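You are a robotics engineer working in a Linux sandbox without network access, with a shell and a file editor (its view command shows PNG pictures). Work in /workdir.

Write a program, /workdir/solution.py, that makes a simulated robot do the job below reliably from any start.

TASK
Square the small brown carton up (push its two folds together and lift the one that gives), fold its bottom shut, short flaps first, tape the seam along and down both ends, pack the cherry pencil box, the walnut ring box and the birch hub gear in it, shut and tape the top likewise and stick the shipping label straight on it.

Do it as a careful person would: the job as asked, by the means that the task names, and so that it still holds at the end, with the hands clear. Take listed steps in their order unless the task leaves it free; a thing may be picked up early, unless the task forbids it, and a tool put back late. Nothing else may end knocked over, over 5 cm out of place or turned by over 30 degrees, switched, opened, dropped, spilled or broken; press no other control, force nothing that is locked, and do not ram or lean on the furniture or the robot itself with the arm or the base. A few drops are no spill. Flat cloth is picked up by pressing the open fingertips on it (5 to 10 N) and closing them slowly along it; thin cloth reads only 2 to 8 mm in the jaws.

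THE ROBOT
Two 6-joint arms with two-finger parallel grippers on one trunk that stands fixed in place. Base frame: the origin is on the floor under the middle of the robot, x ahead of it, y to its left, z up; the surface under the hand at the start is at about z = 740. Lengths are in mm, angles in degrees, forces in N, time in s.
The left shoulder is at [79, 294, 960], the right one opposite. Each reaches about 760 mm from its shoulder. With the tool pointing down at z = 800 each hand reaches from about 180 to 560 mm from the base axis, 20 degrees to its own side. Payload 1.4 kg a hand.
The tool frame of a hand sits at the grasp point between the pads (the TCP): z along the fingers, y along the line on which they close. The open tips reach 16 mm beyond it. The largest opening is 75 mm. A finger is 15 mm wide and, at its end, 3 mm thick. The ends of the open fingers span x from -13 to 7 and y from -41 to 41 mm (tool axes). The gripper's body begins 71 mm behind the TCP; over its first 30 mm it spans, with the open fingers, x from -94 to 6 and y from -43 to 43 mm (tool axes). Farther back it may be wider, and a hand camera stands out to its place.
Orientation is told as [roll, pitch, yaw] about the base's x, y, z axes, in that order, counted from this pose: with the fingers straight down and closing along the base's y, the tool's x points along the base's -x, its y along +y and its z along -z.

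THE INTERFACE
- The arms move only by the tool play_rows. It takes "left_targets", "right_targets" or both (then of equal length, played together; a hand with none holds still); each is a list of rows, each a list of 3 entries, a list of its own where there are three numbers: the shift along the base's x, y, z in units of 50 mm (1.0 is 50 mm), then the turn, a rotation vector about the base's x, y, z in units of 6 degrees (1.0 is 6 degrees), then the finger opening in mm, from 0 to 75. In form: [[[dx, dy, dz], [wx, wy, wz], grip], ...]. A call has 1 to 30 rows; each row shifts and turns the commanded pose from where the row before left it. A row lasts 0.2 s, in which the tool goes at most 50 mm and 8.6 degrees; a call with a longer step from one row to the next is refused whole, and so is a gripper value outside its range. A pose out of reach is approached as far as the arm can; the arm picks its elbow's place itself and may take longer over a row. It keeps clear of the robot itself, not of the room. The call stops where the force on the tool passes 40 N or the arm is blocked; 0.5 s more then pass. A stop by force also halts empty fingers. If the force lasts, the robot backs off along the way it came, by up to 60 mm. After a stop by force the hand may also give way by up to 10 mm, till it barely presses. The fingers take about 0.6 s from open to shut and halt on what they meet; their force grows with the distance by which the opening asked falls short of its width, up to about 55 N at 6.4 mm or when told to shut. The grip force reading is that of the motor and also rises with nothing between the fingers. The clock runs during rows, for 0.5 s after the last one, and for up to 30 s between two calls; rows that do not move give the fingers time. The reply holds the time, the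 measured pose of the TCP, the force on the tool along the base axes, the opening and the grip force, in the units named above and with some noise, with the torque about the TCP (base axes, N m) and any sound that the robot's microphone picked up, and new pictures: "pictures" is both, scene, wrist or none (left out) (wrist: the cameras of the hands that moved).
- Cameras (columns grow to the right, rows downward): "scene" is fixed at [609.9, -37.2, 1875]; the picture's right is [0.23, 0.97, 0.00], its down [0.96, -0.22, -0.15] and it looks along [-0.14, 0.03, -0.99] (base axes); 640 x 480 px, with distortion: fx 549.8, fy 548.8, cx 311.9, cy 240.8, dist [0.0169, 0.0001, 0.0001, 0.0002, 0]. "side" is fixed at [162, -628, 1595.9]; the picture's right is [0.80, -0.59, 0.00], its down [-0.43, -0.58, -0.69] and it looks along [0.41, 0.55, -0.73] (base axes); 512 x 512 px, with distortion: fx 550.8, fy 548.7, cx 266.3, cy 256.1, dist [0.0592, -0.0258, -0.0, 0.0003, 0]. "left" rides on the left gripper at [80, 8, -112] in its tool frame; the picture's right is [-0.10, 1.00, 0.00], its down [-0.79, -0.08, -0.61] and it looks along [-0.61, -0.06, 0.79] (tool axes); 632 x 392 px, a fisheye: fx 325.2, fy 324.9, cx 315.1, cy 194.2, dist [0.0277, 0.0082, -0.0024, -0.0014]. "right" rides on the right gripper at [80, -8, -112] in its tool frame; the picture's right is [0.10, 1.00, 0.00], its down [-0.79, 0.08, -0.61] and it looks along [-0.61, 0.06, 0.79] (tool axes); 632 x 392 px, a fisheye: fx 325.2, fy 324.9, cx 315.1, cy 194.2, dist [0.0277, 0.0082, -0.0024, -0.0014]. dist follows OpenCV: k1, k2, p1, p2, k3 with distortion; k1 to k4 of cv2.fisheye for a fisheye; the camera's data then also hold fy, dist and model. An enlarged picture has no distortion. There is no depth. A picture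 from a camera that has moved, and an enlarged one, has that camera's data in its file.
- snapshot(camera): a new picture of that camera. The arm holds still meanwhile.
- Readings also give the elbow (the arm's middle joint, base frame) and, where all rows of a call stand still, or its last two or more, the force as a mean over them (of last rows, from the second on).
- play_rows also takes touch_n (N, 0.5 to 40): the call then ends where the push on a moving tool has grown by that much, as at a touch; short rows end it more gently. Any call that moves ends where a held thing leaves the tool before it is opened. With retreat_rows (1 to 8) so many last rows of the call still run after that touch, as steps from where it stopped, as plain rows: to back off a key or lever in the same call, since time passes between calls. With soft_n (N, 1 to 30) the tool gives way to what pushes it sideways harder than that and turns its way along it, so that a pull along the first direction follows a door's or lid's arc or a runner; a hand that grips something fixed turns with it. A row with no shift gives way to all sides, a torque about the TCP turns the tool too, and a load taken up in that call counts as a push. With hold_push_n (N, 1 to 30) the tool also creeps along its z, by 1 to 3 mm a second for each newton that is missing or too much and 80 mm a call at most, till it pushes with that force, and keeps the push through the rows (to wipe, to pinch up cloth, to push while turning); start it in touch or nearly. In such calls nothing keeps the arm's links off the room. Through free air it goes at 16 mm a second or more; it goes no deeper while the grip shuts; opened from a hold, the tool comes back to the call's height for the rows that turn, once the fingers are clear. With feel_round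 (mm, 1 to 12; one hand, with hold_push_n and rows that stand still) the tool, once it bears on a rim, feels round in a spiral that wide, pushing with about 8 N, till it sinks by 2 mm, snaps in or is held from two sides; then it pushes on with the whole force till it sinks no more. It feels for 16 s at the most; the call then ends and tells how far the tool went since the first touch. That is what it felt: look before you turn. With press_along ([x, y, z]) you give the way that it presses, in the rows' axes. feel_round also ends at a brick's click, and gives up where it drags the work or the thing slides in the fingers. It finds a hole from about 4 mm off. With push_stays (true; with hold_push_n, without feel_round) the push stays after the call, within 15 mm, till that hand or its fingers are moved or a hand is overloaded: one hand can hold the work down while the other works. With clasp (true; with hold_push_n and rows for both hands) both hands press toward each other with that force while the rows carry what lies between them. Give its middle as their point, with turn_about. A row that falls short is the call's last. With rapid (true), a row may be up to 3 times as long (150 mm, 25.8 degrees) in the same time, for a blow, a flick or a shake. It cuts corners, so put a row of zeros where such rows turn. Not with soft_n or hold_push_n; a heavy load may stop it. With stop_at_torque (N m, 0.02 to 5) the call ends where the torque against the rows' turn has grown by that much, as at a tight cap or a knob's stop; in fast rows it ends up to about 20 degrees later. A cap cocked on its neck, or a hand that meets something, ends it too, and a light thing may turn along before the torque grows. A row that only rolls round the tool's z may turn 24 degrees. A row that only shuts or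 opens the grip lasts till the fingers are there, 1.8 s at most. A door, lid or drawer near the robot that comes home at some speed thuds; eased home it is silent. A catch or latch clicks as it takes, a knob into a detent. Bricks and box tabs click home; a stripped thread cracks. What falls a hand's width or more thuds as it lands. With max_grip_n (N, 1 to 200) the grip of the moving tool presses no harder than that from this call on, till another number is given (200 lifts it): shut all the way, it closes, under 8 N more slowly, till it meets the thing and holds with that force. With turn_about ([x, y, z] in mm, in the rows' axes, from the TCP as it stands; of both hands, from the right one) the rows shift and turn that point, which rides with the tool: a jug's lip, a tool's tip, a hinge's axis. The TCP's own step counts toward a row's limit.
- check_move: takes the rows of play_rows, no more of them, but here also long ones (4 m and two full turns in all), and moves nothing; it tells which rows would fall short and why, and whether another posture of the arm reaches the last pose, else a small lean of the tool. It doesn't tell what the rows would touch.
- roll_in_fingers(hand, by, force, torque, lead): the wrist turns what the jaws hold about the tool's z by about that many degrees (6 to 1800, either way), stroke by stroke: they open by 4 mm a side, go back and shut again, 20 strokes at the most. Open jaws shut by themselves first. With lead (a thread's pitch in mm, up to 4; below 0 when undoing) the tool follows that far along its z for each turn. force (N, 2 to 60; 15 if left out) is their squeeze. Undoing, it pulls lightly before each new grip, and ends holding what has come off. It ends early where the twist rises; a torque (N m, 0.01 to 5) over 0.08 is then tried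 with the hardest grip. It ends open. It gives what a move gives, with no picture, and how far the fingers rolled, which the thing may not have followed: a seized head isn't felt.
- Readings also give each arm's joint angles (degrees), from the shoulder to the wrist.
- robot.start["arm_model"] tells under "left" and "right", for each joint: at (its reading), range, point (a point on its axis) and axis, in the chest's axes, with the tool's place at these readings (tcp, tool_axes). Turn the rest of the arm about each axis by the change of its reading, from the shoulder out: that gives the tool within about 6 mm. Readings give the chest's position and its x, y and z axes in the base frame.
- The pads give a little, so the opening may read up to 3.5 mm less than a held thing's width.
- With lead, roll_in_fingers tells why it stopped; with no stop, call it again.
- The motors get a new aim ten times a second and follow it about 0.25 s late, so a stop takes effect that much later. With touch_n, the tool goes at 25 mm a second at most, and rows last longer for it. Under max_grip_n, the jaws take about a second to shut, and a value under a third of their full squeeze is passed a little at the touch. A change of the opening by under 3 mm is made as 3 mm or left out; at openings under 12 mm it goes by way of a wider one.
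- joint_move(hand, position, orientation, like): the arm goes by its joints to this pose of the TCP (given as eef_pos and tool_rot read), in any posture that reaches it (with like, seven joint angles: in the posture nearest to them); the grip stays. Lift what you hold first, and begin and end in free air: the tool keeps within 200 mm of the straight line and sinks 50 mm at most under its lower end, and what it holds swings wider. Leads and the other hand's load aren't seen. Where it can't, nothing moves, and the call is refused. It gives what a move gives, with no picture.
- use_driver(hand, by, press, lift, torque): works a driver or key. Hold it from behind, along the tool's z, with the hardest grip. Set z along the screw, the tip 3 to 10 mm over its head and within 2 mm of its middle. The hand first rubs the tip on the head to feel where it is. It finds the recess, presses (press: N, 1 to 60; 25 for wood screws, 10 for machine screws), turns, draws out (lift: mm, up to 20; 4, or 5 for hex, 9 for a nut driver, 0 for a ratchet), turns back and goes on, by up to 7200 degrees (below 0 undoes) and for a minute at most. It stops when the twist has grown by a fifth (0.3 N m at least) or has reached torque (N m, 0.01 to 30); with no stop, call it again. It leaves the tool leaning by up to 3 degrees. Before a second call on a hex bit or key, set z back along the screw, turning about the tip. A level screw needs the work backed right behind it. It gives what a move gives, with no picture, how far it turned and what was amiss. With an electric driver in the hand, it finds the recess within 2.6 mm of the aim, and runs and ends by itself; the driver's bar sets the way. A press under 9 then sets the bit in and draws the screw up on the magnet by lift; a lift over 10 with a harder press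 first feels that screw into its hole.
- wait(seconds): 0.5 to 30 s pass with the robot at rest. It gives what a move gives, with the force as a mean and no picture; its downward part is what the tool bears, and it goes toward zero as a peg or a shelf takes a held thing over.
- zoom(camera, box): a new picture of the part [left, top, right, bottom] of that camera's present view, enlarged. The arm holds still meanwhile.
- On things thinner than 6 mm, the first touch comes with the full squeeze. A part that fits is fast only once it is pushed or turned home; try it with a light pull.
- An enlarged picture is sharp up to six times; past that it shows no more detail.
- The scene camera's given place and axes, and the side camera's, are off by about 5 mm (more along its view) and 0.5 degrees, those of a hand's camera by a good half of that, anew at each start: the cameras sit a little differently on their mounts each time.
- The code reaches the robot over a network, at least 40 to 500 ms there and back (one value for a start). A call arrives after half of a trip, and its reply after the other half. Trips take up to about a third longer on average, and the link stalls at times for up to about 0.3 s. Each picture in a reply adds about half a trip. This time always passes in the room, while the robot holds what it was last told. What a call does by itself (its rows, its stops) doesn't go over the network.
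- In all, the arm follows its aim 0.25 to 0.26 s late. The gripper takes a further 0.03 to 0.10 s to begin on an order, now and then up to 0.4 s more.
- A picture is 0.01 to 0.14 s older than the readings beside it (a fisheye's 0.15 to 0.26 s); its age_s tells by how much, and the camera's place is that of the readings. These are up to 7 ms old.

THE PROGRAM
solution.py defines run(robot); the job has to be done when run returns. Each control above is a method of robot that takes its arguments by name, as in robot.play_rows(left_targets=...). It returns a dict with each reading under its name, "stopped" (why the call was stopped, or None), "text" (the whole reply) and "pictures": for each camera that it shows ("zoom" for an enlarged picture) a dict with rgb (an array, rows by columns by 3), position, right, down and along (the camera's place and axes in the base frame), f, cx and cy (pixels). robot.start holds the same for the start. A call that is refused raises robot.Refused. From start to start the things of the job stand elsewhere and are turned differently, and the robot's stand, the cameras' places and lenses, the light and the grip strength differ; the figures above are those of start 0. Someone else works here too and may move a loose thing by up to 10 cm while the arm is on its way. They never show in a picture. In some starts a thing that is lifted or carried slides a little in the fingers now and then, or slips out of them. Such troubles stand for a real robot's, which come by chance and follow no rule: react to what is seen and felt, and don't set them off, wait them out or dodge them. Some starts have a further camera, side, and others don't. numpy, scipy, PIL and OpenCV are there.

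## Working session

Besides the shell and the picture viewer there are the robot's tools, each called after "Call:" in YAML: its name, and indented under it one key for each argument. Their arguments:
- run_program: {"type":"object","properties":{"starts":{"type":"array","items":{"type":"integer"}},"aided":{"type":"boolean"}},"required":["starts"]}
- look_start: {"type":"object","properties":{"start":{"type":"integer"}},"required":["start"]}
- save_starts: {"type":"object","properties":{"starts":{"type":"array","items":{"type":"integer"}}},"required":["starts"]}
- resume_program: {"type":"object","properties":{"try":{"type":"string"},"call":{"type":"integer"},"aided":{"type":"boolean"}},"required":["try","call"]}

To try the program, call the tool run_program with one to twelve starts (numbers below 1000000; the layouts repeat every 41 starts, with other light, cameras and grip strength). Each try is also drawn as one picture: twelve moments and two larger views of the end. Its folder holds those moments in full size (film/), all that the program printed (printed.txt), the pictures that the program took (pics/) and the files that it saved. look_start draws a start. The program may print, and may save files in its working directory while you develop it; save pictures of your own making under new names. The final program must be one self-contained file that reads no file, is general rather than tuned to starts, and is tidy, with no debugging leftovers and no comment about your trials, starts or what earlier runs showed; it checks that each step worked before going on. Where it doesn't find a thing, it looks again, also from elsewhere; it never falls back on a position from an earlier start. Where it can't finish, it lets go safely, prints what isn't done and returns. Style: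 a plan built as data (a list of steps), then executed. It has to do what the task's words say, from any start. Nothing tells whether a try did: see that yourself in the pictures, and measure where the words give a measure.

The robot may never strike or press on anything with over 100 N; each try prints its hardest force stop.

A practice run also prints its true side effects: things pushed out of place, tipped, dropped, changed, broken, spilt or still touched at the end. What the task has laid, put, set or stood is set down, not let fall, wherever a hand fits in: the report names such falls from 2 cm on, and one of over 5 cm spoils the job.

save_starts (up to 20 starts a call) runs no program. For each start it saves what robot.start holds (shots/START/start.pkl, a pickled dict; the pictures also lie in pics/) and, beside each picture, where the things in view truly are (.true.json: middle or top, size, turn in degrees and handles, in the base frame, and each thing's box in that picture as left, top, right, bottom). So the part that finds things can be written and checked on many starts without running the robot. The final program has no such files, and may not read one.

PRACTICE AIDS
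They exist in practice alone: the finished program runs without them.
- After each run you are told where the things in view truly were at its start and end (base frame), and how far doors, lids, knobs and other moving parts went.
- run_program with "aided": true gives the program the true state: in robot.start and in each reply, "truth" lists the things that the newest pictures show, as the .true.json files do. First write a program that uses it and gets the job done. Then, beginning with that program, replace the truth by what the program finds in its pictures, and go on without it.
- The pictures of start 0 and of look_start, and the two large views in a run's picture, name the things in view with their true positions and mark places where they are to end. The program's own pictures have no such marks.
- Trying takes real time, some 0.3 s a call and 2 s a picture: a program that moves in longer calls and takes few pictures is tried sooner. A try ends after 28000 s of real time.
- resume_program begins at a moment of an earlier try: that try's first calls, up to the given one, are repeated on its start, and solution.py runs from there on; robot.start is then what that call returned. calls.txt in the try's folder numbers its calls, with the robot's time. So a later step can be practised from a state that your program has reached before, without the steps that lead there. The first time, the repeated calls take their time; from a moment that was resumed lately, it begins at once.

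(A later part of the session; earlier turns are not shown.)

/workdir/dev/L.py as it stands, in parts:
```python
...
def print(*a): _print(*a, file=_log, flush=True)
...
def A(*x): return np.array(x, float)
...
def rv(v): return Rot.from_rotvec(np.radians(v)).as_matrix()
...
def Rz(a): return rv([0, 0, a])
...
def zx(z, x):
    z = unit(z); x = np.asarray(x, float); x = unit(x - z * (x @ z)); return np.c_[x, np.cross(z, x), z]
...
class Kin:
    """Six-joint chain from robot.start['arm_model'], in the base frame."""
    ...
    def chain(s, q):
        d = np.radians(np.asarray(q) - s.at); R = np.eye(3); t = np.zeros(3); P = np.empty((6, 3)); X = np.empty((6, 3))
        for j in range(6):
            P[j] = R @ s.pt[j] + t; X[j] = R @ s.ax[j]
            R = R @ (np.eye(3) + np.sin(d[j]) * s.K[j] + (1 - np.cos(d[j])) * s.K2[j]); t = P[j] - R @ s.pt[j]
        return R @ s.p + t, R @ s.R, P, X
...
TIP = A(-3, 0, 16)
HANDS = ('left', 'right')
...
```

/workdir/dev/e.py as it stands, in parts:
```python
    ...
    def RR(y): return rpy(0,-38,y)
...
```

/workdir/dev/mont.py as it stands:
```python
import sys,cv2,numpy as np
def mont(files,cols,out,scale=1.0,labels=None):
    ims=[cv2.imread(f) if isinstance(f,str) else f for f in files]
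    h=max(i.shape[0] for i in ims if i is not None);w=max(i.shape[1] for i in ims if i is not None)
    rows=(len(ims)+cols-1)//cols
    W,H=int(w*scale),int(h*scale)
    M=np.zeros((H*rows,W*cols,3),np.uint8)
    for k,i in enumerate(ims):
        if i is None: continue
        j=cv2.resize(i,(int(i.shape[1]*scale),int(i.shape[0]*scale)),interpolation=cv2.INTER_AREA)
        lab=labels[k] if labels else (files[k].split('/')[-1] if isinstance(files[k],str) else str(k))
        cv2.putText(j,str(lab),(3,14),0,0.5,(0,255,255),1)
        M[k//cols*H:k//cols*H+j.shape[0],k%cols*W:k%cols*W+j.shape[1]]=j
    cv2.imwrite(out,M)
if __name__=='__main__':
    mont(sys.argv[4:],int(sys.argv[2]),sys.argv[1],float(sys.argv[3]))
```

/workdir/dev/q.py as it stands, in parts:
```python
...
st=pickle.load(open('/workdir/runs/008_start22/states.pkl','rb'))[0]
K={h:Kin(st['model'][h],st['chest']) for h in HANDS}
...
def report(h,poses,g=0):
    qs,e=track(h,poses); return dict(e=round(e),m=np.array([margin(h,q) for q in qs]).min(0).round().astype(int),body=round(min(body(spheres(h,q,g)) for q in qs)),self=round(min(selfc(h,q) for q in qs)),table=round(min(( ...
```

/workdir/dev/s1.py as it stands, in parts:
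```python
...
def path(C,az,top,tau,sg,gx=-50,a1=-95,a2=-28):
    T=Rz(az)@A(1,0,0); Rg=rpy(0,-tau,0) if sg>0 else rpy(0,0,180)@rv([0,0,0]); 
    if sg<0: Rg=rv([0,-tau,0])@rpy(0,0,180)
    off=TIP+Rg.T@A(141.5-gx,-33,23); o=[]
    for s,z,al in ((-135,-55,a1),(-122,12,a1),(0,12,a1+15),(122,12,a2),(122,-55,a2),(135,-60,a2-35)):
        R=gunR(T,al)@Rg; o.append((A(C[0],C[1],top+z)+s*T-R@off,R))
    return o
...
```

```bash
cd /workdir; cat dev/e.py; ls shots/22 shots/22/pics runs/021_start22 runs/021_start22/*/ | head -80; cat shots/22/pics/*scene.true.json | head -c 5000
```

```text
def run(robot):
    b = Bot(robot,('021_start22',7)); Z=A(0,0,1); O=0*Z; h='right'
    Rg=rpy(0,-35,0); off=TIP+Rg.T@A(201.5,-33,23); b.at[h]=off; b.load[h]=(3.3,TIP+Rg.T@A(85,17,23))
    def RR(y): return rpy(0,-38,y)
    def see(n,P=(550,-350,780)):
        b.look('scene', A(*P), 200, n); p,R=b.pose(h); print('   roller',p+R@off,[(v['centre'],v['yaw'],v['tilt']) for k,v in b.truth().items() if 'tape' in k or 'feeder' in k]); print('   ',list(b.truth())[6:])
    b.play({h: b.via(h, (A(540,-470,880),RR(15)), (A(505,-300,880),RR(20)), (A(505,-300,778),), off=off)}); b.hold([h],2); b.show('pre',[h]); see('pre')
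    b.go(h, A(550,-300,778), off=off, v=8); b.show('touch',[h]); 
    b.hold([h],4,F={h:A(4,0,0)}); b.show('press',[h]); see('press')
    b.go(h, A(550,-340,778), off=off, v=6); b.show('roll',[h]); see('roll')
    b.go(h, A(550,-385,778), off=off, v=6); b.show('roll',[h]); see('roll')
    b.look('side', A(550,-350,780), 200, 's')
runs/021_start22:
calls.txt
film
film.png
log.txt
pics
printed.txt
solution.py
states.pkl
v002_over.pkl
v002_over.png
v005_grip.pkl
v005_grip.png
v008_up.pkl
v008_up.png
v009_up.pkl
v009_up.png
v010_up.pkl
v010_up.png

runs/021_start22/film/:
00_0s.png
01_0s.png
02_6s.png
03_6s.png
04_6s.png
05_6s.png
06_13s.png
07_13s.png
08_13s.png
09_13s.png
10_14s.png
11_14s.png

runs/021_start22/pics/:
000_left.json
000_left.png
000_right.json
000_right.png
000_scene.json
000_scene.png
000_side.json
000_side.png
002_right.json
002_right.png
006_right.json
006_right.png
010_right.json
010_right.png
011_zoom.json
011_zoom.png
012_zoom.json
012_zoom.png

shots/22:
pics
start.pkl

shots/22/pics:
000_left.json
000_left.png
000_left.true.json
000_right.json
000_right.png
000_right.true.json
000_scene.json
000_scene.png
000_scene.true.json
000_side.json
000_side.png
000_side.true.json
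{"time_s": 0.0, "things": [{"name": "small brown carton", "centre": [445.0, 52.0, 742.0], "size": [220.0, 101.0, 4.0], "yaw": -90.0, "tilt": 0, "foot_top_z": [740.0, 743.0]}, {"name": "cherry pencil box", "centre": [417.0, 385.0, 757.0], "size": [150.0, 48.0, 34.0], "yaw": -13.0, "tilt": 0, "foot_top_z": [740.0, 774.0], "box": [160, 207, 211, 284]}, {"name": "small brown carton inside", "top": [400.0, 52.0, 818.0], "size": [208.0, 138.0], "yaw": -90.0}, {"name": "walnut ring box", "centre": [461.0, 268.0, 760.0], "size": [52.0, 52.0, 40.0], "yaw": 17.0, "tilt": 0, "foot_top_z": [740.0, 780.0], "box": [229, 214, 260, 247]}, {"name": "birch hub gear", "centre": [591.0, 228.0, 754.0], "size": [55.0, 55.0, 28.0], "yaw": -50.0, "tilt": 0, "foot_top_z": [740.0, 768.0], "box": [259, 162, 285, 188]}, {"name": "shipping label", "centre": [590.0, -333.0, 815.0], "size": [76.0, 114.0, 0.0], "yaw": -90.0, "tilt": 0, "foot_top_z": [814.0, 816.0], "box": [529, 162, 569, 220]}, {"name": "small brown carton back bottom flap", "centre": [356.0, -98.0, 751.0], "handles": [[326.0, -133.0, 751.0]], "moves": "turns", "axis": [0.0, -1.0, 0.0], "pivot": [394.0, -98.0, 751.0], "now": 0.0, "shut_open": [90.0, 0.0], "box": [363, 275, 415, 318]}, {"name": "small brown carton right bottom flap", "centre": [360.0, -133.0, 744.0], "handles": [[330.0, -109.0, 744.0]], "moves": "turns", "axis": [0.0, 1.0, -0.03], "pivot": [398.0, -133.0, 744.0], "now": -0.0, "shut_open": [90.0, 0.0]}, {"name": "small brown carton front bottom flap", "centre": [356.0, 52.0, 742.0], "handles": [[326.0, 88.0, 742.0]], "moves": "turns", "axis": [0.0, 1.0, 0.0], "pivot": [394.0, 52.0, 742.0], "now": 0.0, "shut_open": [90.0, 0.0], "box": [290, 275, 394, 316]}, {"name": "small brown carton back wall", "centre": [445.0, -98.0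, 751.0], "moves": "turns", "axis": [-1.0, 0.0, 0.0], "pivot": [445.0, -208.0, 749.0], "now": 178.0, "shut_open": [90.0, 0.0], "box": [364, 227, 475, 278]}, {"name": "small brown carton left bottom flap", "centre": [360.0, 87.0, 748.0], "handles": [[330.0, 63.0, 749.0]], "moves": "turns", "axis": [0.0, -1.0, 0.03], "pivot": [398.0, 87.0, 748.0], "now": 0.0, "shut_open": [90.0, 0.0], "box": [290, 266, 363, 310]}, {"name": "small brown carton right wall", "centre": [445.0, -133.0, 744.0], "moves": "turns", "axis": [-1.0, 0.0, 0.0], "pivot": [445.0, -58.0, 743.0], "now": 2.0, "shut_open": [90.0, 0.0]}, {"name": "small brown carton left wall", "centre": [445.0, 87.0, 748.0], "moves": "turns", "axis": [-1.0, 0.0, 0.0], "pivot": [445.0, 12.0, 749.0], "now": 2.0, "shut_open": [90.0, 0.0], "box": [292, 222, 368, 273]}, {"name": "small brown carton back top flap", "centre": [534.0, -98.0, 751.0], "handles": [[564.0, -98.0, 751.0]], "moves": "turns", "axis": [0.0, 1.0, 0.0], "pivot": [496.0, -98.0, 751.0], "now": 0.0, "shut_open": [90.0, 0.0], "box": [370, 193, 475, 237]}, {"name": "small brown carton right top flap", "centre": [530.0, -133.0, 744.0], "handles": [[560.0, -133.0, 744.0]], "moves": "turns", "axis": [0.0, -1.0, 0.03], "pivot": [492.0, -133.0, 744.0], "now": -0.0, "shut_open": [90.0, 0.0]}, {"name": "small brown carton front top flap", "centre": [534.0, 52.0, 742.0], "handles": [[564.0, 52.0, 742.0]], "moves": "turns", "axis": [0.0, -1.0, 0.0], "pivot": [496.0, 52.0, 742.0], "now": 0.0, "shut_open": [90.0, 0.0], "box": [303, 187, 373, 228]}]}
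```

View /workdir/start0/pics/000_scene.png

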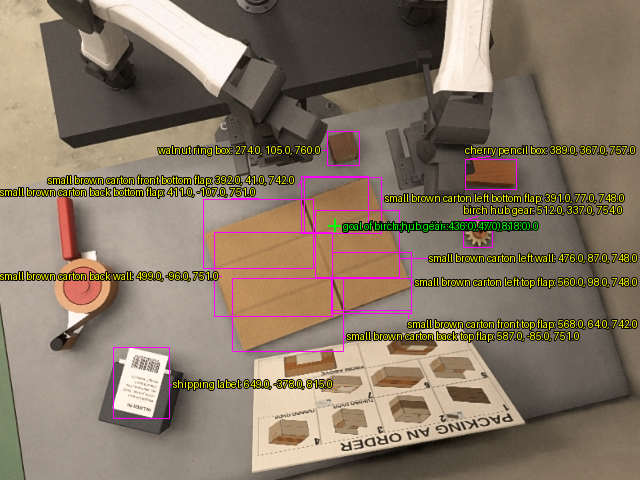

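View /workdir/start0/pics/000_side.png

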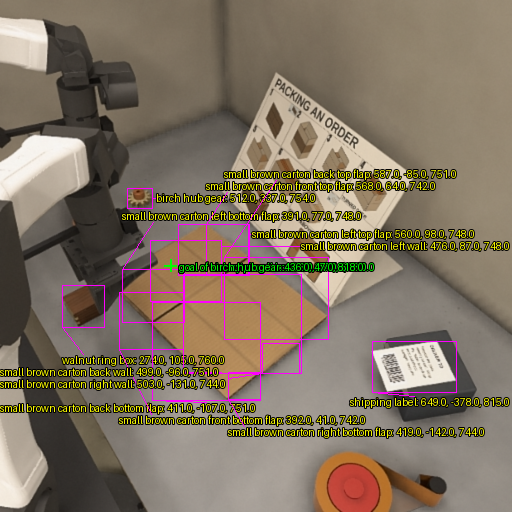

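```bash
cd /workdir; ls runs/00[3-8]*/*.png runs/020*/*.png runs/022*/*.png runs/00[3-6]*/pics/*zoom*.png | head -80
```

```text
runs/003_start0/film.png
runs/003_start0/pics/001_zoom.png
runs/003_start0/pics/002_zoom.png
runs/003_start0/pics/003_zoom.png
runs/003_start0/pics/004_zoom.png
runs/003_start0/pics/005_zoom.png
runs/003_start0/pics/006_zoom.png
runs/003_start0/z_a.png
runs/003_start0/z_b.png
runs/003_start0/z_c.png
runs/003_start0/z_d.png
runs/003_start0/z_e.png
runs/003_start0/z_f.png
runs/004_start38/film.png
runs/004_start38/pics/001_zoom.png
runs/004_start38/pics/002_zoom.png
runs/004_start38/pics/003_zoom.png
runs/004_start38/pics/004_zoom.png
runs/004_start38/pics/005_zoom.png
runs/004_start38/pics/006_zoom.png
runs/004_start38/z_a.png
runs/004_start38/z_b.png
runs/004_start38/z_c.png
runs/004_start38/z_d.png
runs/004_start38/z_e.png
runs/004_start38/z_f.png
runs/005_start0/film.png
runs/005_start0/pics/015_zoom.png
runs/005_start0/pics/016_zoom.png
runs/005_start0/pics/018_zoom.png
runs/005_start0/pics/020_zoom.png
runs/005_start0/pics/030_zoom.png
runs/005_start0/v012_hand.png
runs/005_start0/v013_hand.png
runs/005_start0/v015_hand.png
runs/005_start0/v016_hand.png
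runs/005_start0/v017_closed.png
runs/005_start0/v019_gun.png
runs/005_start0/v021_gun.png
runs/005_start0/v023_gun.png
runs/005_start0/v024_gun.png
runs/006_start0/film.png
runs/007_start22/film.png
runs/008_start22/film.png
runs/008_start22/v007_down.png
runs/008_start22/v009_in.png
runs/008_start22/v011_in.png
runs/008_start22/v013_th.png
runs/008_start22/v015_th.png
runs/008_start22/v017_th.png
runs/020_start22/film.png
runs/020_start22/v031_fork.png
runs/020_start22/v033_press.png
runs/020_start22/v036_leftaway.png
runs/020_start22/v039_f45.png
runs/020_start22/v041_back.png
runs/020_start22/v043_f95.png
runs/020_start22/v045_back.png
runs/020_start22/v047_f125.png
runs/020_start22/v049_back.png
runs/022_start22/film.png
runs/022_start22/v010_pre.png
runs/022_start22/v013_press.png
runs/022_start22/v015_roll.png
runs/022_start22/v017_roll.png
runs/022_start22/v018_s.png
```

```bash
cd /workdir; python3 dev/mont.py dev/t.png 2 1.0 runs/003_start0/z_[abcd].png; python3 dev/mont.py dev/m0.png 2 1.0 runs/005_start0/v019_gun.png runs/005_start0/v021_gun.png runs/005_start0/v023_gun.png runs/005_start0/v024_gun.png
```

```text
(no output)
```

View /workdir/dev/t.png

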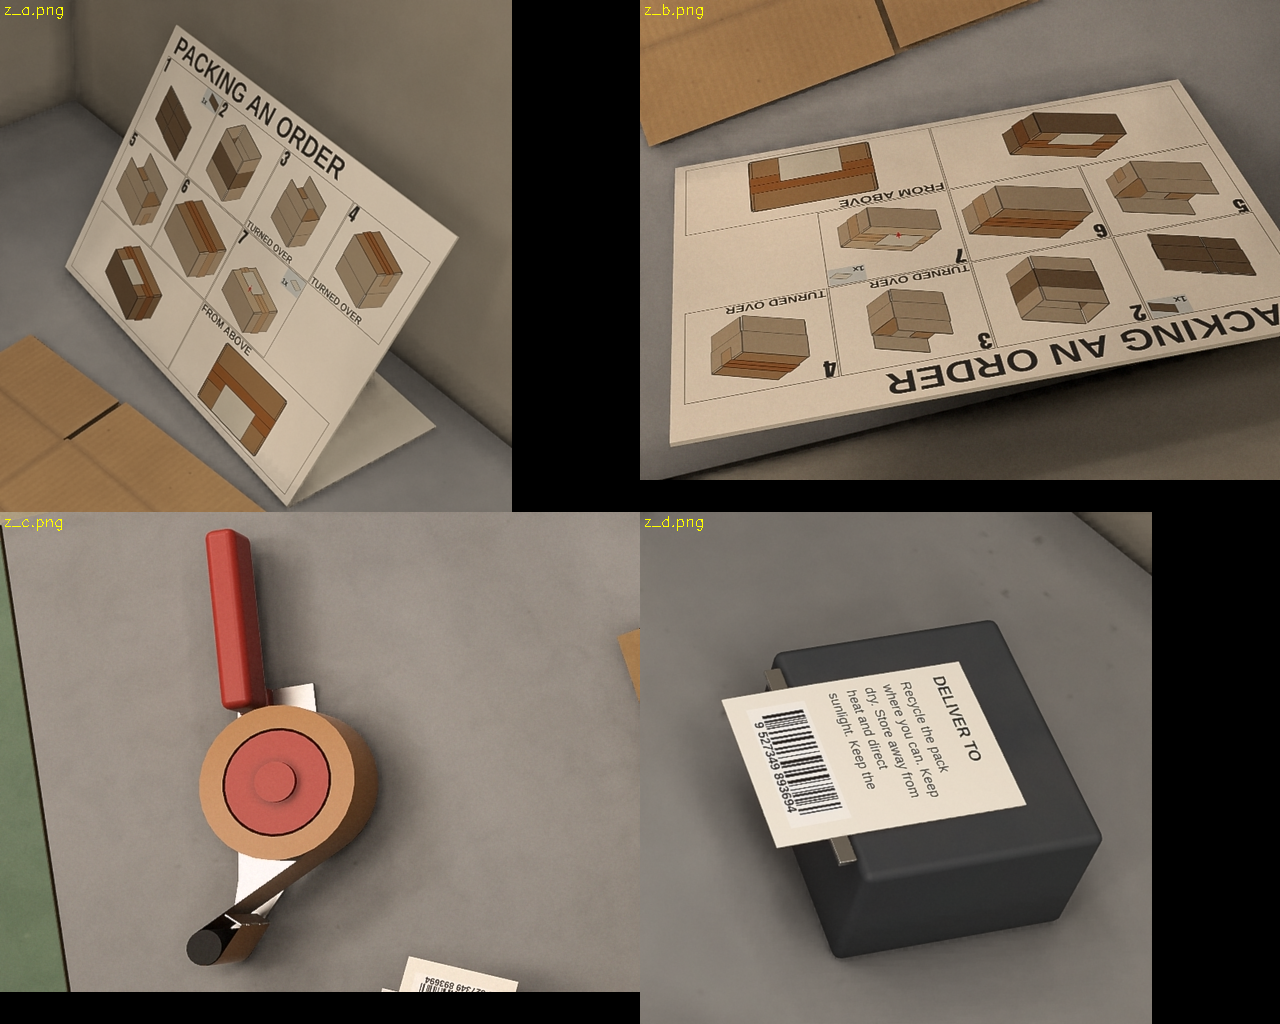

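View /workdir/dev/m0.png

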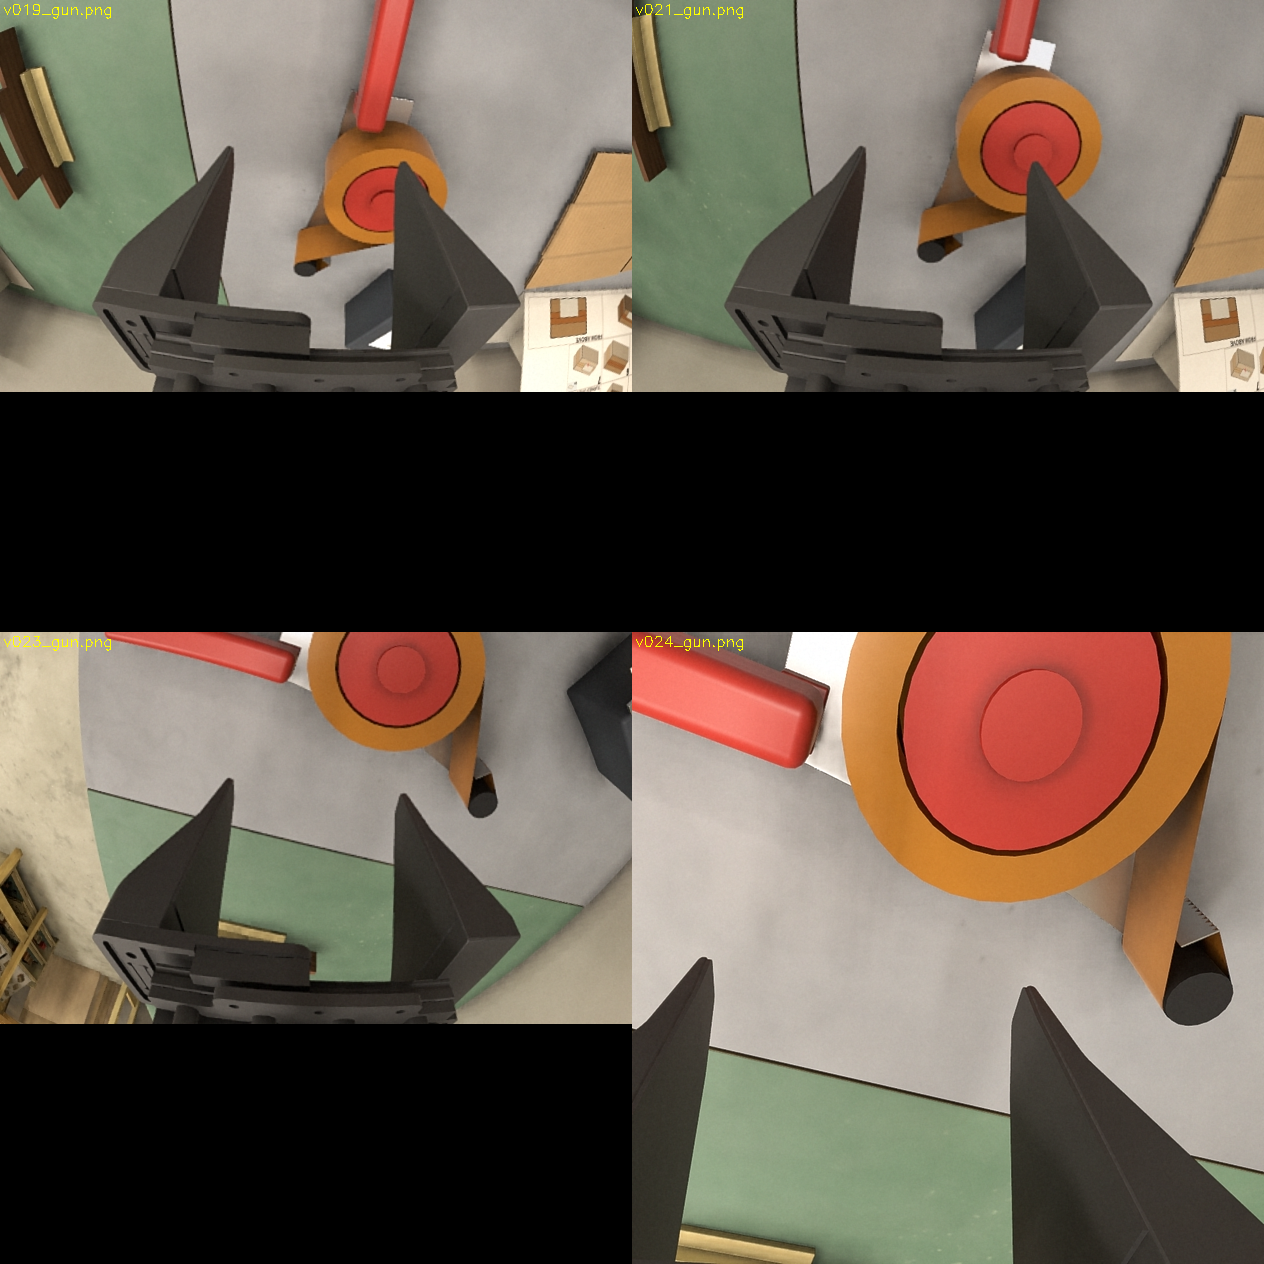

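```bash
cd /workdir/dev; cp lib1.py L.py; cat > s2.py <<'E'
from q import *
Z=A(0,0,1)
def swing(C,yaw,th,ug,gam,b0,drag,sg,side=1):
    U=Rz(yaw)@A(1,0,0); V=np.cross(Z,U); P=A(*C,740)+126.5*V+ug*U; o=[]
    for ph,be,dr in ((0,b0,0),(20,b0-10,.5),(40,10,1),(55,5,1),(70,2,1),(90,2,1)):
        t=np.interp(ph,(0,60),(th,48)); Q=rv(-U*ph); H=P-drag*dr*V+Q@(-177*V+(3+150*np.sin(np.radians(t)))*Z)
        d=rv(-U*(ph+be))@V; g=np.radians(gam); z=np.cos(g)*d-side*np.sin(g)*U
        o.append((H-55*d-zx(z,sg*U)@TIP,zx(z,sg*U)))
    return o
print(rv(-A(0,-1,0)*90)@A(1,0,0))
for C in ((446,68),(420,0),(420,-100)):
 for yaw in (-90,-70,-50):
  for gam in (20,35):
    for drag in (140,200):
        r,qs=report('right',swing(C,yaw,29,65,gam,30,drag,1),10); print(C,yaw,gam,drag,r)
E
python3 s2.py
```

```text
[ 0.  0. -1.]
(446, 68) -90 20 140 {'e': 58, 'm': array([107,  60,  21,  10,  51,  60]), 'body': 48, 'self': 66, 'table': 94}
(446, 68) -90 20 200 {'e': 43, 'm': array([101,  53,   1,   1,  51,  63]), 'body': 48, 'self': 56, 'table': 94}
(446, 68) -90 35 140 {'e': 37, 'm': array([113,  50,   1,   1,  56,  55]), 'body': 45, 'self': 57, 'table': 94}
(446, 68) -90 35 200 {'e': 19, 'm': array([106,  60,  17,   2,  57,  55]), 'body': 45, 'self': 58, 'table': 94}
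(446, 68) -70 20 140 {'e': 86, 'm': array([124,  49,   1,   1,  68,  41]), 'body': 69, 'self': 56, 'table': 94}
(446, 68) -70 20 200 {'e': 61, 'm': array([120,  64,  21,  10,  68,  42]), 'body': 69, 'self': 67, 'table': 94}
(446, 68) -70 35 140 {'e': 85, 'm': array([135,  52,   9,   1,  53,  37]), 'body': 72, 'self': 57, 'table': 94}
(446, 68) -70 35 200 {'e': 55, 'm': array([132,  50,   1,   1,  53,  37]), 'body': 72, 'self': 57, 'table': 94}
(446, 68) -50 20 140 {'e': 110, 'm': array([138,  49,   1,   1,  58,  19]), 'body': 105, 'self': 56, 'table': 94}
(446, 68) -50 20 200 {'e': 81, 'm': array([138,  55,  10,   1,  58,  17]), 'body': 105, 'self': 56, 'table': 94}
(446, 68) -50 35 140 {'e': 41, 'm': array([145,  54,   1,   1,  37,   8]), 'body': 133, 'self': 57, 'table': 94}
(446, 68) -50 35 200 {'e': 98, 'm': array([143,  50,   1,   1,  37,   2]), 'body': 133, 'self': 57, 'table': 94}
(420, 0) -90 20 140 {'e': 54, 'm': array([108,  53,   1,   1,  52,  54]), 'body': 32, 'self': 56, 'table': 94}
(420, 0) -90 20 200 {'e': 20, 'm': array([99, 68, 16,  1, 52, 57]), 'body': 32, 'self': 56, 'table': 94}
(420, 0) -90 35 140 {'e': 15, 'm': array([116,  56,   6,   1,  55,  51]), 'body': 31, 'self': 57, 'table': 94}
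(420, 0) -90 35 200 {'e': 0, 'm': array([106,  54,   6,  15,  55,  53]), 'body': 31, 'self': 72, 'table': 94}
(420, 0) -70 20 140 {'e': 69, 'm': array([132,  63,   6,  10,  68,  36]), 'body': 52, 'self': 67, 'table': 94}
(420, 0) -70 20 200 {'e': 76, 'm': array([127,  50,   6,   1,  68,  37]), 'body': 52, 'self': 56, 'table': 94}
(420, 0) -70 35 140 {'e': 58, 'm': array([146,  63,   6,  10,  53,  32]), 'body': 59, 'self': 67, 'table': 94}
(420, 0) -70 35 200 {'e': 61, 'm': array([144,  48,   6,   1,  53,  32]), 'body': 59, 'self': 57, 'table': 94}
(420, 0) -50 20 140 {'e': 86, 'm': array([142,  53,   7,   1,  49,   9]), 'body': 96, 'self': 56, 'table': 94}
(420, 0) -50 20 200 {'e': 104, 'm': array([143,  54,   1,   1,  49,   2]), 'body': 96, 'self': 56, 'table': 94}
(420, 0) -50 35 140 {'e': 37, 'm': array([155,  85,  26,  64,  28,   1]), 'body': 113, 'self': 112, 'table': 91}
(420, 0) -50 35 200 {'e': 60, 'm': array([152,  80,  26,  57,  28,   1]), 'body': 113, 'self': 108, 'table': 91}
(420, -100) -90 20 140 {'e': 41, 'm': array([125,  93,   1,  25,  66,  51]), 'body': 58, 'self': 73, 'table': 116}
(420, -100) -90 20 200 {'e': 41, 'm': array([125,  93,   1,  25,  66,  51]), 'body': 58, 'self': 73, 'table': 116}
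(420, -100) -90 35 140 {'e': 96, 'm': array([143,  99,   1,   6,  80,  43]), 'body': 72, 'self': 80, 'table': 144}
(420, -100) -90 35 200 {'e': 96, 'm': array([143,  99,   1,   6,  80,  43]), 'body': 72, 'self': 80, 'table': 144}
(420, -100) -70 20 140 {'e': 41, 'm': array([159,  91,   1,  28,  60,  23]), 'body': 76, 'self': 72, 'table': 118}
(420, -100) -70 20 200 {'e': 41, 'm': array([159,  91,   1,  28,  60,  23]), 'body': 76, 'self': 72, 'table': 118}
(420, -100) -70 35 140 {'e': 105, 'm': array([143,  53,   1,   1,  34,   2]), 'body': 59, 'self': 57, 'table': 94}
(420, -100) -70 35 200 {'e': 38, 'm': array([137,  52,   4,  25,  34,   1]), 'body': 59, 'self': 64, 'table': 94}
(420, -100) -50 20 140 {'e': 58, 'm': array([139,  97,  19,  72,  31,   1]), 'body': 97, 'self': 122, 'table': 86}
(420, -100) -50 20 200 {'e': 58, 'm': array([139,  97,  19,  72,  31,   1]), 'body': 97, 'self': 122, 'table': 86}
(420, -100) -50 35 140 {'e': 174, 'm': array([135, 100,  38,  59,  22,   1]), 'body': 125, 'self': 110, 'table': 56}
(420, -100) -50 35 200 {'e': 174, 'm': array([135, 100,  38,  59,  22,   1]), 'body': 125, 'self': 110, 'table': 56}
```

```bash
cd /workdir/dev; cat > s3.py <<'E'
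from q import *
np.set_printoptions(precision=2)
for h in HANDS:
  for q in (A(0,0,90,0,90,0),A(10,10,100,10,100,10)):
    p,R,P,X=K[h].chain(q); print(h,q,'\n',np.c_[P,X],'\n',p,'\n',R)
print(st['model']['right'])
import glob
for s in (0,5,13,38):
    d=pickle.load(open(f'/workdir/shots/{s}/start.pkl','rb')); k=Kin(d['arm_model']['right'],np.array(d['chest position'])); p,R,P,X=k.chain(A(0,0,90,0,90,0)); print(s,d['chest position'],P.ravel(),p)
E
python3 s3.py
```

```text
left [ 0.  0. 90.  0. 90.  0.] 
 [[  60.    299.9   919.1     0.      0.     -1.  ]
 [  80.03  299.91  960.     -0.      1.      0.  ]
 [  79.96  299.88 1224.     -0.      1.      0.  ]
 [ 324.96  299.88 1284.03   -0.      1.      0.  ]
 [ 398.97  299.9  1323.51   -0.     -0.      1.  ]
 [ 434.27  299.88 1284.09   -1.      0.     -0.  ]] 
 [ 565.29  299.9  1240.1 ] 
 [[ 0.  0.  1.]
 [ 0.  1. -0.]
 [-1.  0.  0.]]
left [ 10.  10. 100.  10. 100.  10.] 
 [[  60.    299.9   919.1     0.      0.     -1.  ]
 [  79.72  296.43  960.      0.17    0.98    0.  ]
 [ 124.8   288.46 1220.      0.17    0.98   -0.  ]
 [ 371.75  244.91 1192.62    0.17    0.98   -0.  ]
 [ 454.31  230.37 1189.81    0.49   -0.09    0.87]
 [ 465.61  234.58 1138.28   -0.87   -0.02    0.49]] 
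 [ 558.1   233.76 1035.58] 
 [[-0.49 -0.06  0.87]
 [-0.09  1.    0.02]
 [-0.87 -0.06 -0.49]]
right [ 0.  0. 90.  0. 90.  0.] 
 [[  60.   -300.1   919.1     0.      0.      1.  ]
 [  79.95 -300.05  960.     -0.      1.      0.  ]
 [  79.99 -300.04 1224.06   -0.      1.     -0.  ]
 [ 324.99 -300.09 1284.05   -0.      1.      0.  ]
 [ 399.02 -300.05 1323.51   -0.      0.     -1.  ]
 [ 434.36 -300.07 1283.98    1.      0.     -0.  ]] 
 [ 565.3  -300.03 1240.03] 
 [[-0. -0.  1.]
 [ 0.  1.  0.]
 [-1.  0. -0.]]
right [ 10.  10. 100.  10. 100.  10.] 
 [[  60.   -300.1   919.1     0.      0.      1.  ]
 [  79.64 -296.59  960.     -0.17    0.98    0.  ]
 [ 124.84 -288.6  1220.05   -0.17    0.98   -0.  ]
 [ 371.78 -245.11 1192.62   -0.17    0.98   -0.  ]
 [ 454.34 -230.51 1189.78   -0.49   -0.09   -0.87]
 [ 465.62 -234.78 1138.15    0.87   -0.02   -0.49]] 
 [ 558.05 -233.9  1035.53] 
 [[-0.49  0.06  0.87]
 [ 0.09  1.   -0.02]
 [-0.87  0.06 -0.49]]
{'at': [42.83, 14.01, 0.0, 83.74, 80.24, 90.81, 41.91], 'range': [[-148.0, 173.0], [-88.0, 118.0], [0.0, 0.0], [2.0, 175.0], [-88.0, 88.0], [2.0, 178.0], [-118.0, 118.0]], 'point': [[60.0, -300.0, -40.9], [74.6, -286.4, 0.0], [74.6, -286.4, 0.0], [121.5, -242.9, 256.2], [305.5, -72.4, 282.6], [336.3, -43.8, 210.0], [308.6, -70.2, 173.3]], 'axis': [[0.0, 0.0, 1.0], [-0.6799, 0.7333, 0.0], [0.0, 0.0, 0.0], [-0.6799, 0.7333, 0.0], [-0.6799, 0.7333, 0.0], [-0.7329, -0.6795, -0.035], [0.0353, 0.0135, -0.9993]], 'slides': [False, False, False, False, False, False, False], 'tcp': [269.3, -69.1, 40.9], 'tool_axes': [[-0.9993, -0.0156, -0.0355], [-0.016, 0.9998, 0.0129], [0.0353, 0.0135, -0.9993]]}
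0 [-0.2, -0.2, 960.0] [  59.8  -300.2   919.1    79.81 -300.16  960.     79.79 -300.19 1223.99  324.79 -300.15 1284.04  398.82 -300.21 1323.58  434.1  -300.18 1284.04] [ 565.12 -300.24 1240.  ]
5 [0.0, 0.0, 959.9] [  60.   -300.    919.     80.03 -299.96  959.9    79.96 -299.99 1223.92  325.02 -299.96 1283.88  398.97 -300.01 1323.37  434.34 -300.01 1283.94] [ 565.32 -300.06 1239.91]
13 [0.0, 0.1, 960.1] [  60.   -299.9   919.2    79.97 -299.85  960.1    79.98 -299.9  1224.06  325.01 -299.9  1284.13  399.02 -299.9  1323.6   434.32 -299.91 1284.07] [ 565.34 -299.97 1240.09]
38 [0.0, 0.0, 960.0] [  60.   -300.    919.1    80.04 -299.95  960.     79.97 -299.93 1224.01  325.   -299.98 1284.01  399.02 -299.96 1323.53  434.31 -299.99 1284.02] [ 565.31 -300.02 1240.05]
```

```bash
mkdir -p /workdir/src; cd /workdir/src; cat > a_geom.py <<'E'
import time

import cv2
import numpy as np
from scipy import ndimage, optimize
from scipy.spatial.transform import Rotation

# ----------------------------------------------------------------------------- geometry

HANDS = LEFT, RIGHT = 'left', 'right'
SIDE = {LEFT: 1, RIGHT: -1}
X, Y, Z = np.eye(3)
DOWN = np.diag([-1.0, 1.0, -1.0])
TABLE = 740.0


def vec(*x):
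    return np.array(x, float)


def sin(a):
    return np.sin(np.radians(a))


def cos(a):
    return np.cos(np.radians(a))


def atan2(y, x):
    return np.degrees(np.arctan2(y, x))


def wrap(a, period=360):
    return (a + period / 2) % period - period / 2


def norm(v):
    return np.linalg.norm(v, axis=-1)


def unit(v):
    return np.asarray(v, float) / norm(v)[..., None]


def turn(v):
    """Rotation matrix of a rotation vector in degrees."""
    return Rotation.from_rotvec(v, degrees=True).as_matrix()


def turn_of(R):
    return Rotation.from_matrix(R).as_rotvec(degrees=True)


def heading(yaw):
    return vec(cos(yaw), sin(yaw), 0)


def yaw_of(v):
    return atan2(v[1], v[0])


def aim(z, x):
    """Tool axes with the fingers along z and the camera toward x."""
    z = unit(z)
    x = unit(x - z * (x @ z))
    return np.c_[x, np.cross(z, x), z]


def tool(yaw, lean=0, roll=0):
    """Fingers down, leant toward the heading yaw, then rolled about themselves."""
    return turn(yaw * Z) @ turn(-lean * Y) @ DOWN @ turn(roll * Z)


# ----------------------------------------------------------------------------- the arms

TIP = vec(-3, 0, 16)
UPPER, FORE, FORE_BEND, WRIST, HAND, OFFSET = 264.0, 252.24, 13.76, 74.0, 166.3, 44.0
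LIMITS = np.array([[-148, 173], [-88, 118], [20, 175], [-88, 88], [2, 178], [-118, 118]])


def inverse(hand, p, R):
    """Joint angles for TCP poses (any leading shape); the elbow reads straight where out of reach."""
    s = SIDE[hand]
    x, z = R[..., 0], R[..., 2]
    w = p - HAND * z - OFFSET * x - vec(60, 300 * s, 960)
    az = atan2(w[..., 1], w[..., 0])
    pitch = atan2(-z[..., 2], z[..., 0] * cos(az) + z[..., 1] * sin(az))
    out = np.hypot(w[..., 0], w[..., 1]) - 20 - WRIST * cos(pitch)
    up = w[..., 2] + WRIST * sin(pitch)
    c = (out ** 2 + up ** 2 - UPPER ** 2 - FORE ** 2) / (2 * UPPER * FORE)
    bend = np.degrees(np.arccos(np.clip(c, -1, 1)))
    q2 = atan2(out, up) - atan2(FORE * sin(bend), UPPER + FORE * cos(bend))
    q3 = bend + FORE_BEND - 50 * np.maximum(c - 1, 0)
    q5 = 90 + s * np.degrees(np.arcsin(np.clip(z[..., 1] * cos(az) - z[..., 0] * sin(az), -1, 1)))
    n = np.stack([sin(pitch) * cos(az), sin(pitch) * sin(az), cos(pitch)], -1)
    q6 = -s * atan2((x * np.cross(n, z)).sum(-1), -(x * n).sum(-1))
    return np.stack([-s * az, q2, q3, wrap(pitch - q2 - q3 + 90), q5, q6], -1)


def forward(hand, q):
    """TCP, tool axes, and a point on each joint's axis with that axis."""
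    s = SIDE[hand]
    q = np.asarray(q, float)[..., None]
    q1, q2, q3, q4, q5, q6 = (q[..., k, :] for k in range(6))
    out = cos(q1) * X - s * sin(q1) * Y
    side = np.cross(Z, out)
    pitch = q2 + q3 + q4 - 90
    link, n = cos(pitch) * out - sin(pitch) * Z, sin(pitch) * out + cos(pitch) * Z
    base = vec(60, 300 * s, 960) + 0 * out
    shoulder = base + 20 * out
    elbow = shoulder + UPPER * (sin(q2) * out + cos(q2) * Z)
    wrist = elbow + FORE * (sin(q2 + q3 - FORE_BEND) * out + cos(q2 + q3 - FORE_BEND) * Z)
    centre = wrist + WRIST * link
    z = sin(q5) * link - s * cos(q5) * side
    x = -cos(q6) * n - s * sin(q6) * np.cross(n, z)
    return (centre + HAND * z + OFFSET * x, np.stack([x, np.cross(z, x), z], -1),
            np.stack([base, shoulder, elbow, wrist, centre, centre], -2),
            np.stack([-s * Z + 0 * out, side, side, side, s * n, -s * z], -2))


def leeway(q):
    """Degrees left to the nearest joint limit."""
    return np.minimum(q - LIMITS[:, 0], LIMITS[:, 1] - q).min(-1)


def hand_balls(hand, opening):
    """Balls (x, y, z, radius) in tool axes that cover the gripper and its camera."""
    finger = [(-3, 2, 10, 6), (-8, 4, -8, 11), (-12, 7, -32, 17), (-38, 7, -45, 14),
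              (-12, 9, -58, 18), (-44, 9, -60, 16), (-74, 9, -62, 13)]
    balls = [(x, s * (y + opening / 2), z, r) for x, y, z, r in finger for s in (-1, 1)]
    balls += [(x, y, -86, 17) for x in (-79, -44, -9) for y in (-28, 0, 28)]
    balls += [(-44, 0, -118, 31), (-44, 0, -145, 33), (-44, 0, -170, 42)]
    balls += [(x, 8 * SIDE[hand], -120, r) for x, r in ((10, 8), (35, 8), (58, 8), (86, 19))]
    return np.array(balls, float)


def placed(balls, p, R):
    centres = p[..., None, :] + balls[:, :3] @ np.swapaxes(R, -1, -2)
    return np.concatenate([centres, np.broadcast_to(balls[:, 3:], centres.shape[:-1] + (1,))], -1)


def arm_balls(hand, q, opening=0):
    """Balls in the base frame that cover the hand, the wrist and the forearm."""
    p, R, P, _ = forward(hand, q)
    links = [(P[..., 3, :], 48), ((P[..., 3, :] + P[..., 4, :]) / 2, 48)]
    links += [(P[..., 2, :] * (1 - t) + P[..., 3, :] * t, 34) for t in (0, .25, .5, .75)]
    links = np.stack([np.concatenate([c, np.full(c.shape[:-1] + (1,), r)], -1) for c, r in links], -2)
    return np.concatenate([placed(hand_balls(hand, opening), p, R), links], -2)


def gap_to_box(balls, low, high, origin=np.zeros(3), axes=np.eye(3)):
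    p = (balls[..., :3] - origin) @ axes
    d = np.maximum(np.asarray(low) - p, p - np.asarray(high))
    return (norm(np.maximum(d, 0)) + np.minimum(d.max(-1), 0) - balls[..., 3]).min(-1)


def gap_between(a, b):
    d = norm(a[..., :, None, :3] - b[..., None, :, :3]) - a[..., :, None, 3] - b[..., None, :, 3]
    return d.min((-1, -2))


def gap_to_trunk(balls):
    gap = gap_to_box(balls, (-80, -440, 790), (163, 440, 850))
    for x, y, r in ((-45, 0, 30), (60, 300, 60), (60, -300, 60)):
        top = np.inf if y == 0 else 1000
        d = np.hypot(np.hypot(balls[..., 0] - x, balls[..., 1] - y), np.maximum(balls[..., 2] - top, 0))
        gap = np.minimum(gap, (d - r - balls[..., 3]).min(-1))
    return gap

E
cd ../dev; cat > s3.py <<'E'
from q import K,A
import sys; sys.path.insert(0,'/workdir/src')
from a_geom import *
np.set_printoptions(precision=2,suppress=True)
rng=np.random.default_rng(0)
for h in HANDS:
  for _ in range(3):
    q=A(0,30,90,0,90,0)+rng.uniform(-60,60,6)
    p,R,P,Xx=K[h].chain(q); p2,R2,P2,X2=forward(h,q); print(np.abs(p-p2).max(),np.abs(R-R2).max(),np.abs(Xx-X2).max(),inverse(h,p,R)-q)
E
python3 s3.py
```

```text
0.12049716502627916 0.00010828511003674324 8.227944135745513e-05 [ 0.05  0.02 -0.05 -0.02 -0.02 -0.07]
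0.12005433659095388 4.741091384552476e-05 4.507752389321107e-05 [ 0.01  0.01 -0.04  0.03 -0.01  0.01]
0.06966060803324581 8.463636003436248e-05 6.38304040414539e-05 [ 0.02  0.01 -0.01 -0.01  0.01 -0.02]
0.0748829588596891 0.0001881302243163241 0.00011907330822069628 [-0.01  0.04 -0.08  0.04 -0.    0.02]
0.08995998551927187 4.394028723520016e-05 0.00010197663199185136 [-0.03 -0.03  0.01  0.01  0.02 -0.02]
0.014599356743588032 0.00012023672028144139 0.0001328381518374555 [-0.   -0.    0.    0.   -0.01  0.01]
```

```bash
cd /workdir/dev; cat > s1.py <<'E'
import sys; sys.path.insert(0,'/workdir/src')
from a_geom import *
np.set_printoptions(precision=0,suppress=True,linewidth=200)
GB=np.array([(x,-17.5,29,19) for x in (-137,-110,-80,-50)]+[(36+30*cos(a),8.5+30*sin(a),31,28) for a in range(0,360,60)]+[(141.5,-50.5,z,13) for z in (14,31,48)]+[(110,-25,10,22)])
ROL=vec(141.5,-50.5,31)
def gunR(T,al):
    x=-cos(al)*T+sin(al)*Z; z=np.cross(-T,Z); return np.c_[x,np.cross(z,x),z]
def path(C,az,top,tau,gx=-45,a1=-88,a2=-33):
    T=heading(az); Rg=aim(vec(sin(tau),0,-cos(tau)),X); tip=vec(gx,-17.5,9); P=[];RR=[];G=[]
    for s,z,al in ((-140,-55,a1),(-122,12,a1),(-60,12,a1),(30,12,a1+15),(122,12,a2),(122,-55,a2),(135,-60,a2-30)):
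        Q=gunR(T,al); o=vec(*C,top+z)+s*T-Q@ROL; R=Q@Rg; P.append(o+Q@tip-R@TIP); RR.append(R); G.append(placed(GB,o,Q))
    return np.array(P),np.array(RR),np.array(G)
if __name__=='__main__':
 for az in (105,120,135,150,165,180):
  res=[]
  for tau in (0,10,20,25):
   for cx in range(340,600,20):
    for cy in range(-250,200,25):
        r=[];M=[]
        for top in (917,841):
            P,R,G=path((cx,cy),az,top,tau); q=inverse(RIGHT,P,R); B=np.concatenate([arm_balls(RIGHT,q,22),G],1)
            r+=[leeway(q).min(),gap_to_trunk(B).min()/2]; M.append(np.minimum(q-LIMITS[:,0],LIMITS[:,1]-q).min(0))
        res.append((min(r),tau,cx,cy,np.min(M,0),np.array(r)))
  res.sort(key=lambda r:-r[0]); print(az,'n>8:',sum(r[0]>8 for r in res if r[1]==20))
  for r in res[:3]: print('   ',round(r[0]),*r[1:])
  for r in [r for r in res if r[3]>=-25][:2]: print('   y>=-25',round(r[0]),*r[1:])
E
python3 s1.py
```

```text
105 n>8: 93
    41 10 580 -175 [119.  67.  63.  42.  41.  66.] [41. 68. 41. 69.]
    40 10 580 -150 [118.  64.  55.  46.  40.  67.] [40. 68. 40. 69.]
    39 10 560 -175 [117.  69.  58.  41.  39.  67.] [39. 67. 39. 62.]
   y>=-25 26 0 540 -25 [109.  46.  26.  27.  39.  61.] [26. 67. 27. 48.]
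   y>=-25 25 0 520 -25 [107.  48.  32.  25.  37.  61.] [32. 64. 25. 41.]
120 n>8: 129
    45 10 580 -25 [109.  60.  47.  49.  45.  66.] [45. 71. 45. 50.]
    44 10 580 -50 [110.  64.  55.  44.  47.  65.] [47. 70. 44. 50.]
    44 10 560 -25 [107.  62.  51.  48.  44.  66.] [44. 70. 44. 45.]
   y>=-25 45 10 580 -25 [109.  60.  47.  49.  45.  66.] [45. 71. 45. 50.]
   y>=-25 44 10 560 -25 [107.  62.  51.  48.  44.  66.] [44. 70. 44. 45.]
135 n>8: 99
    38 20 520 -75 [101.  83.  38.  39.  45.  70.] [38. 63. 39. 40.]
    38 20 500 -50 [97. 83. 46. 42. 41. 71.] [41. 56. 41. 38.]
    38 20 500 -75 [98. 87. 46. 39. 42. 71.] [42. 54. 39. 38.]
   y>=-25 38 20 500 0 [96. 76. 44. 50. 40. 72.] [40. 43. 40. 38.]
   y>=-25 38 20 500 -25 [96. 80. 45. 46. 40. 71.] [40. 52. 40. 38.]
150 n>8: 40
    26 10 500 75 [95. 69. 28. 27. 47. 63.] [28. 35. 27. 26.]
    24 20 480 -50 [93. 79. 26. 27. 39. 67.] [26. 39. 27. 24.]
    24 20 480 -75 [94. 74. 26. 24. 37. 67.] [26. 42. 24. 24.]
   y>=-25 26 10 500 75 [95. 69. 28. 27. 47. 63.] [28. 35. 27. 26.]
   y>=-25 24 20 480 -25 [92. 78. 25. 30. 42. 68.] [25. 37. 30. 24.]
165 n>8: 6
    16 20 420 0 [81. 69. 19. 21. 34. 67.] [21. 16. 19. 16.]
    16 10 440 100 [88. 67. 20. 16. 37. 62.] [20. 26. 16. 19.]
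    14 10 420 100 [85. 71. 33. 16. 38. 63.] [33. 18. 16. 14.]
   y>=-25 16 20 420 0 [81. 69. 19. 21. 34. 67.] [21. 16. 19. 16.]
   y>=-25 16 10 440 100 [88. 67. 20. 16. 37. 62.] [20. 26. 16. 19.]
180 n>8: 0
    2 10 380 100 [83. 66. 15.  4. 27. 61.] [15. 16.  4.  2.]
    1 0 380 175 [88. 53. 13.  1. 31. 61.] [13. 23.  1.  2.]
    0 10 380 75 [83. 66. 11.  0. 25. 61.] [15. 13.  0.  2.]
   y>=-25 2 10 380 100 [83. 66. 15.  4. 27. 61.] [15. 16.  4.  2.]
   y>=-25 1 0 380 175 [88. 53. 13.  1. 31. 61.] [13. 23.  1.  2.]
```

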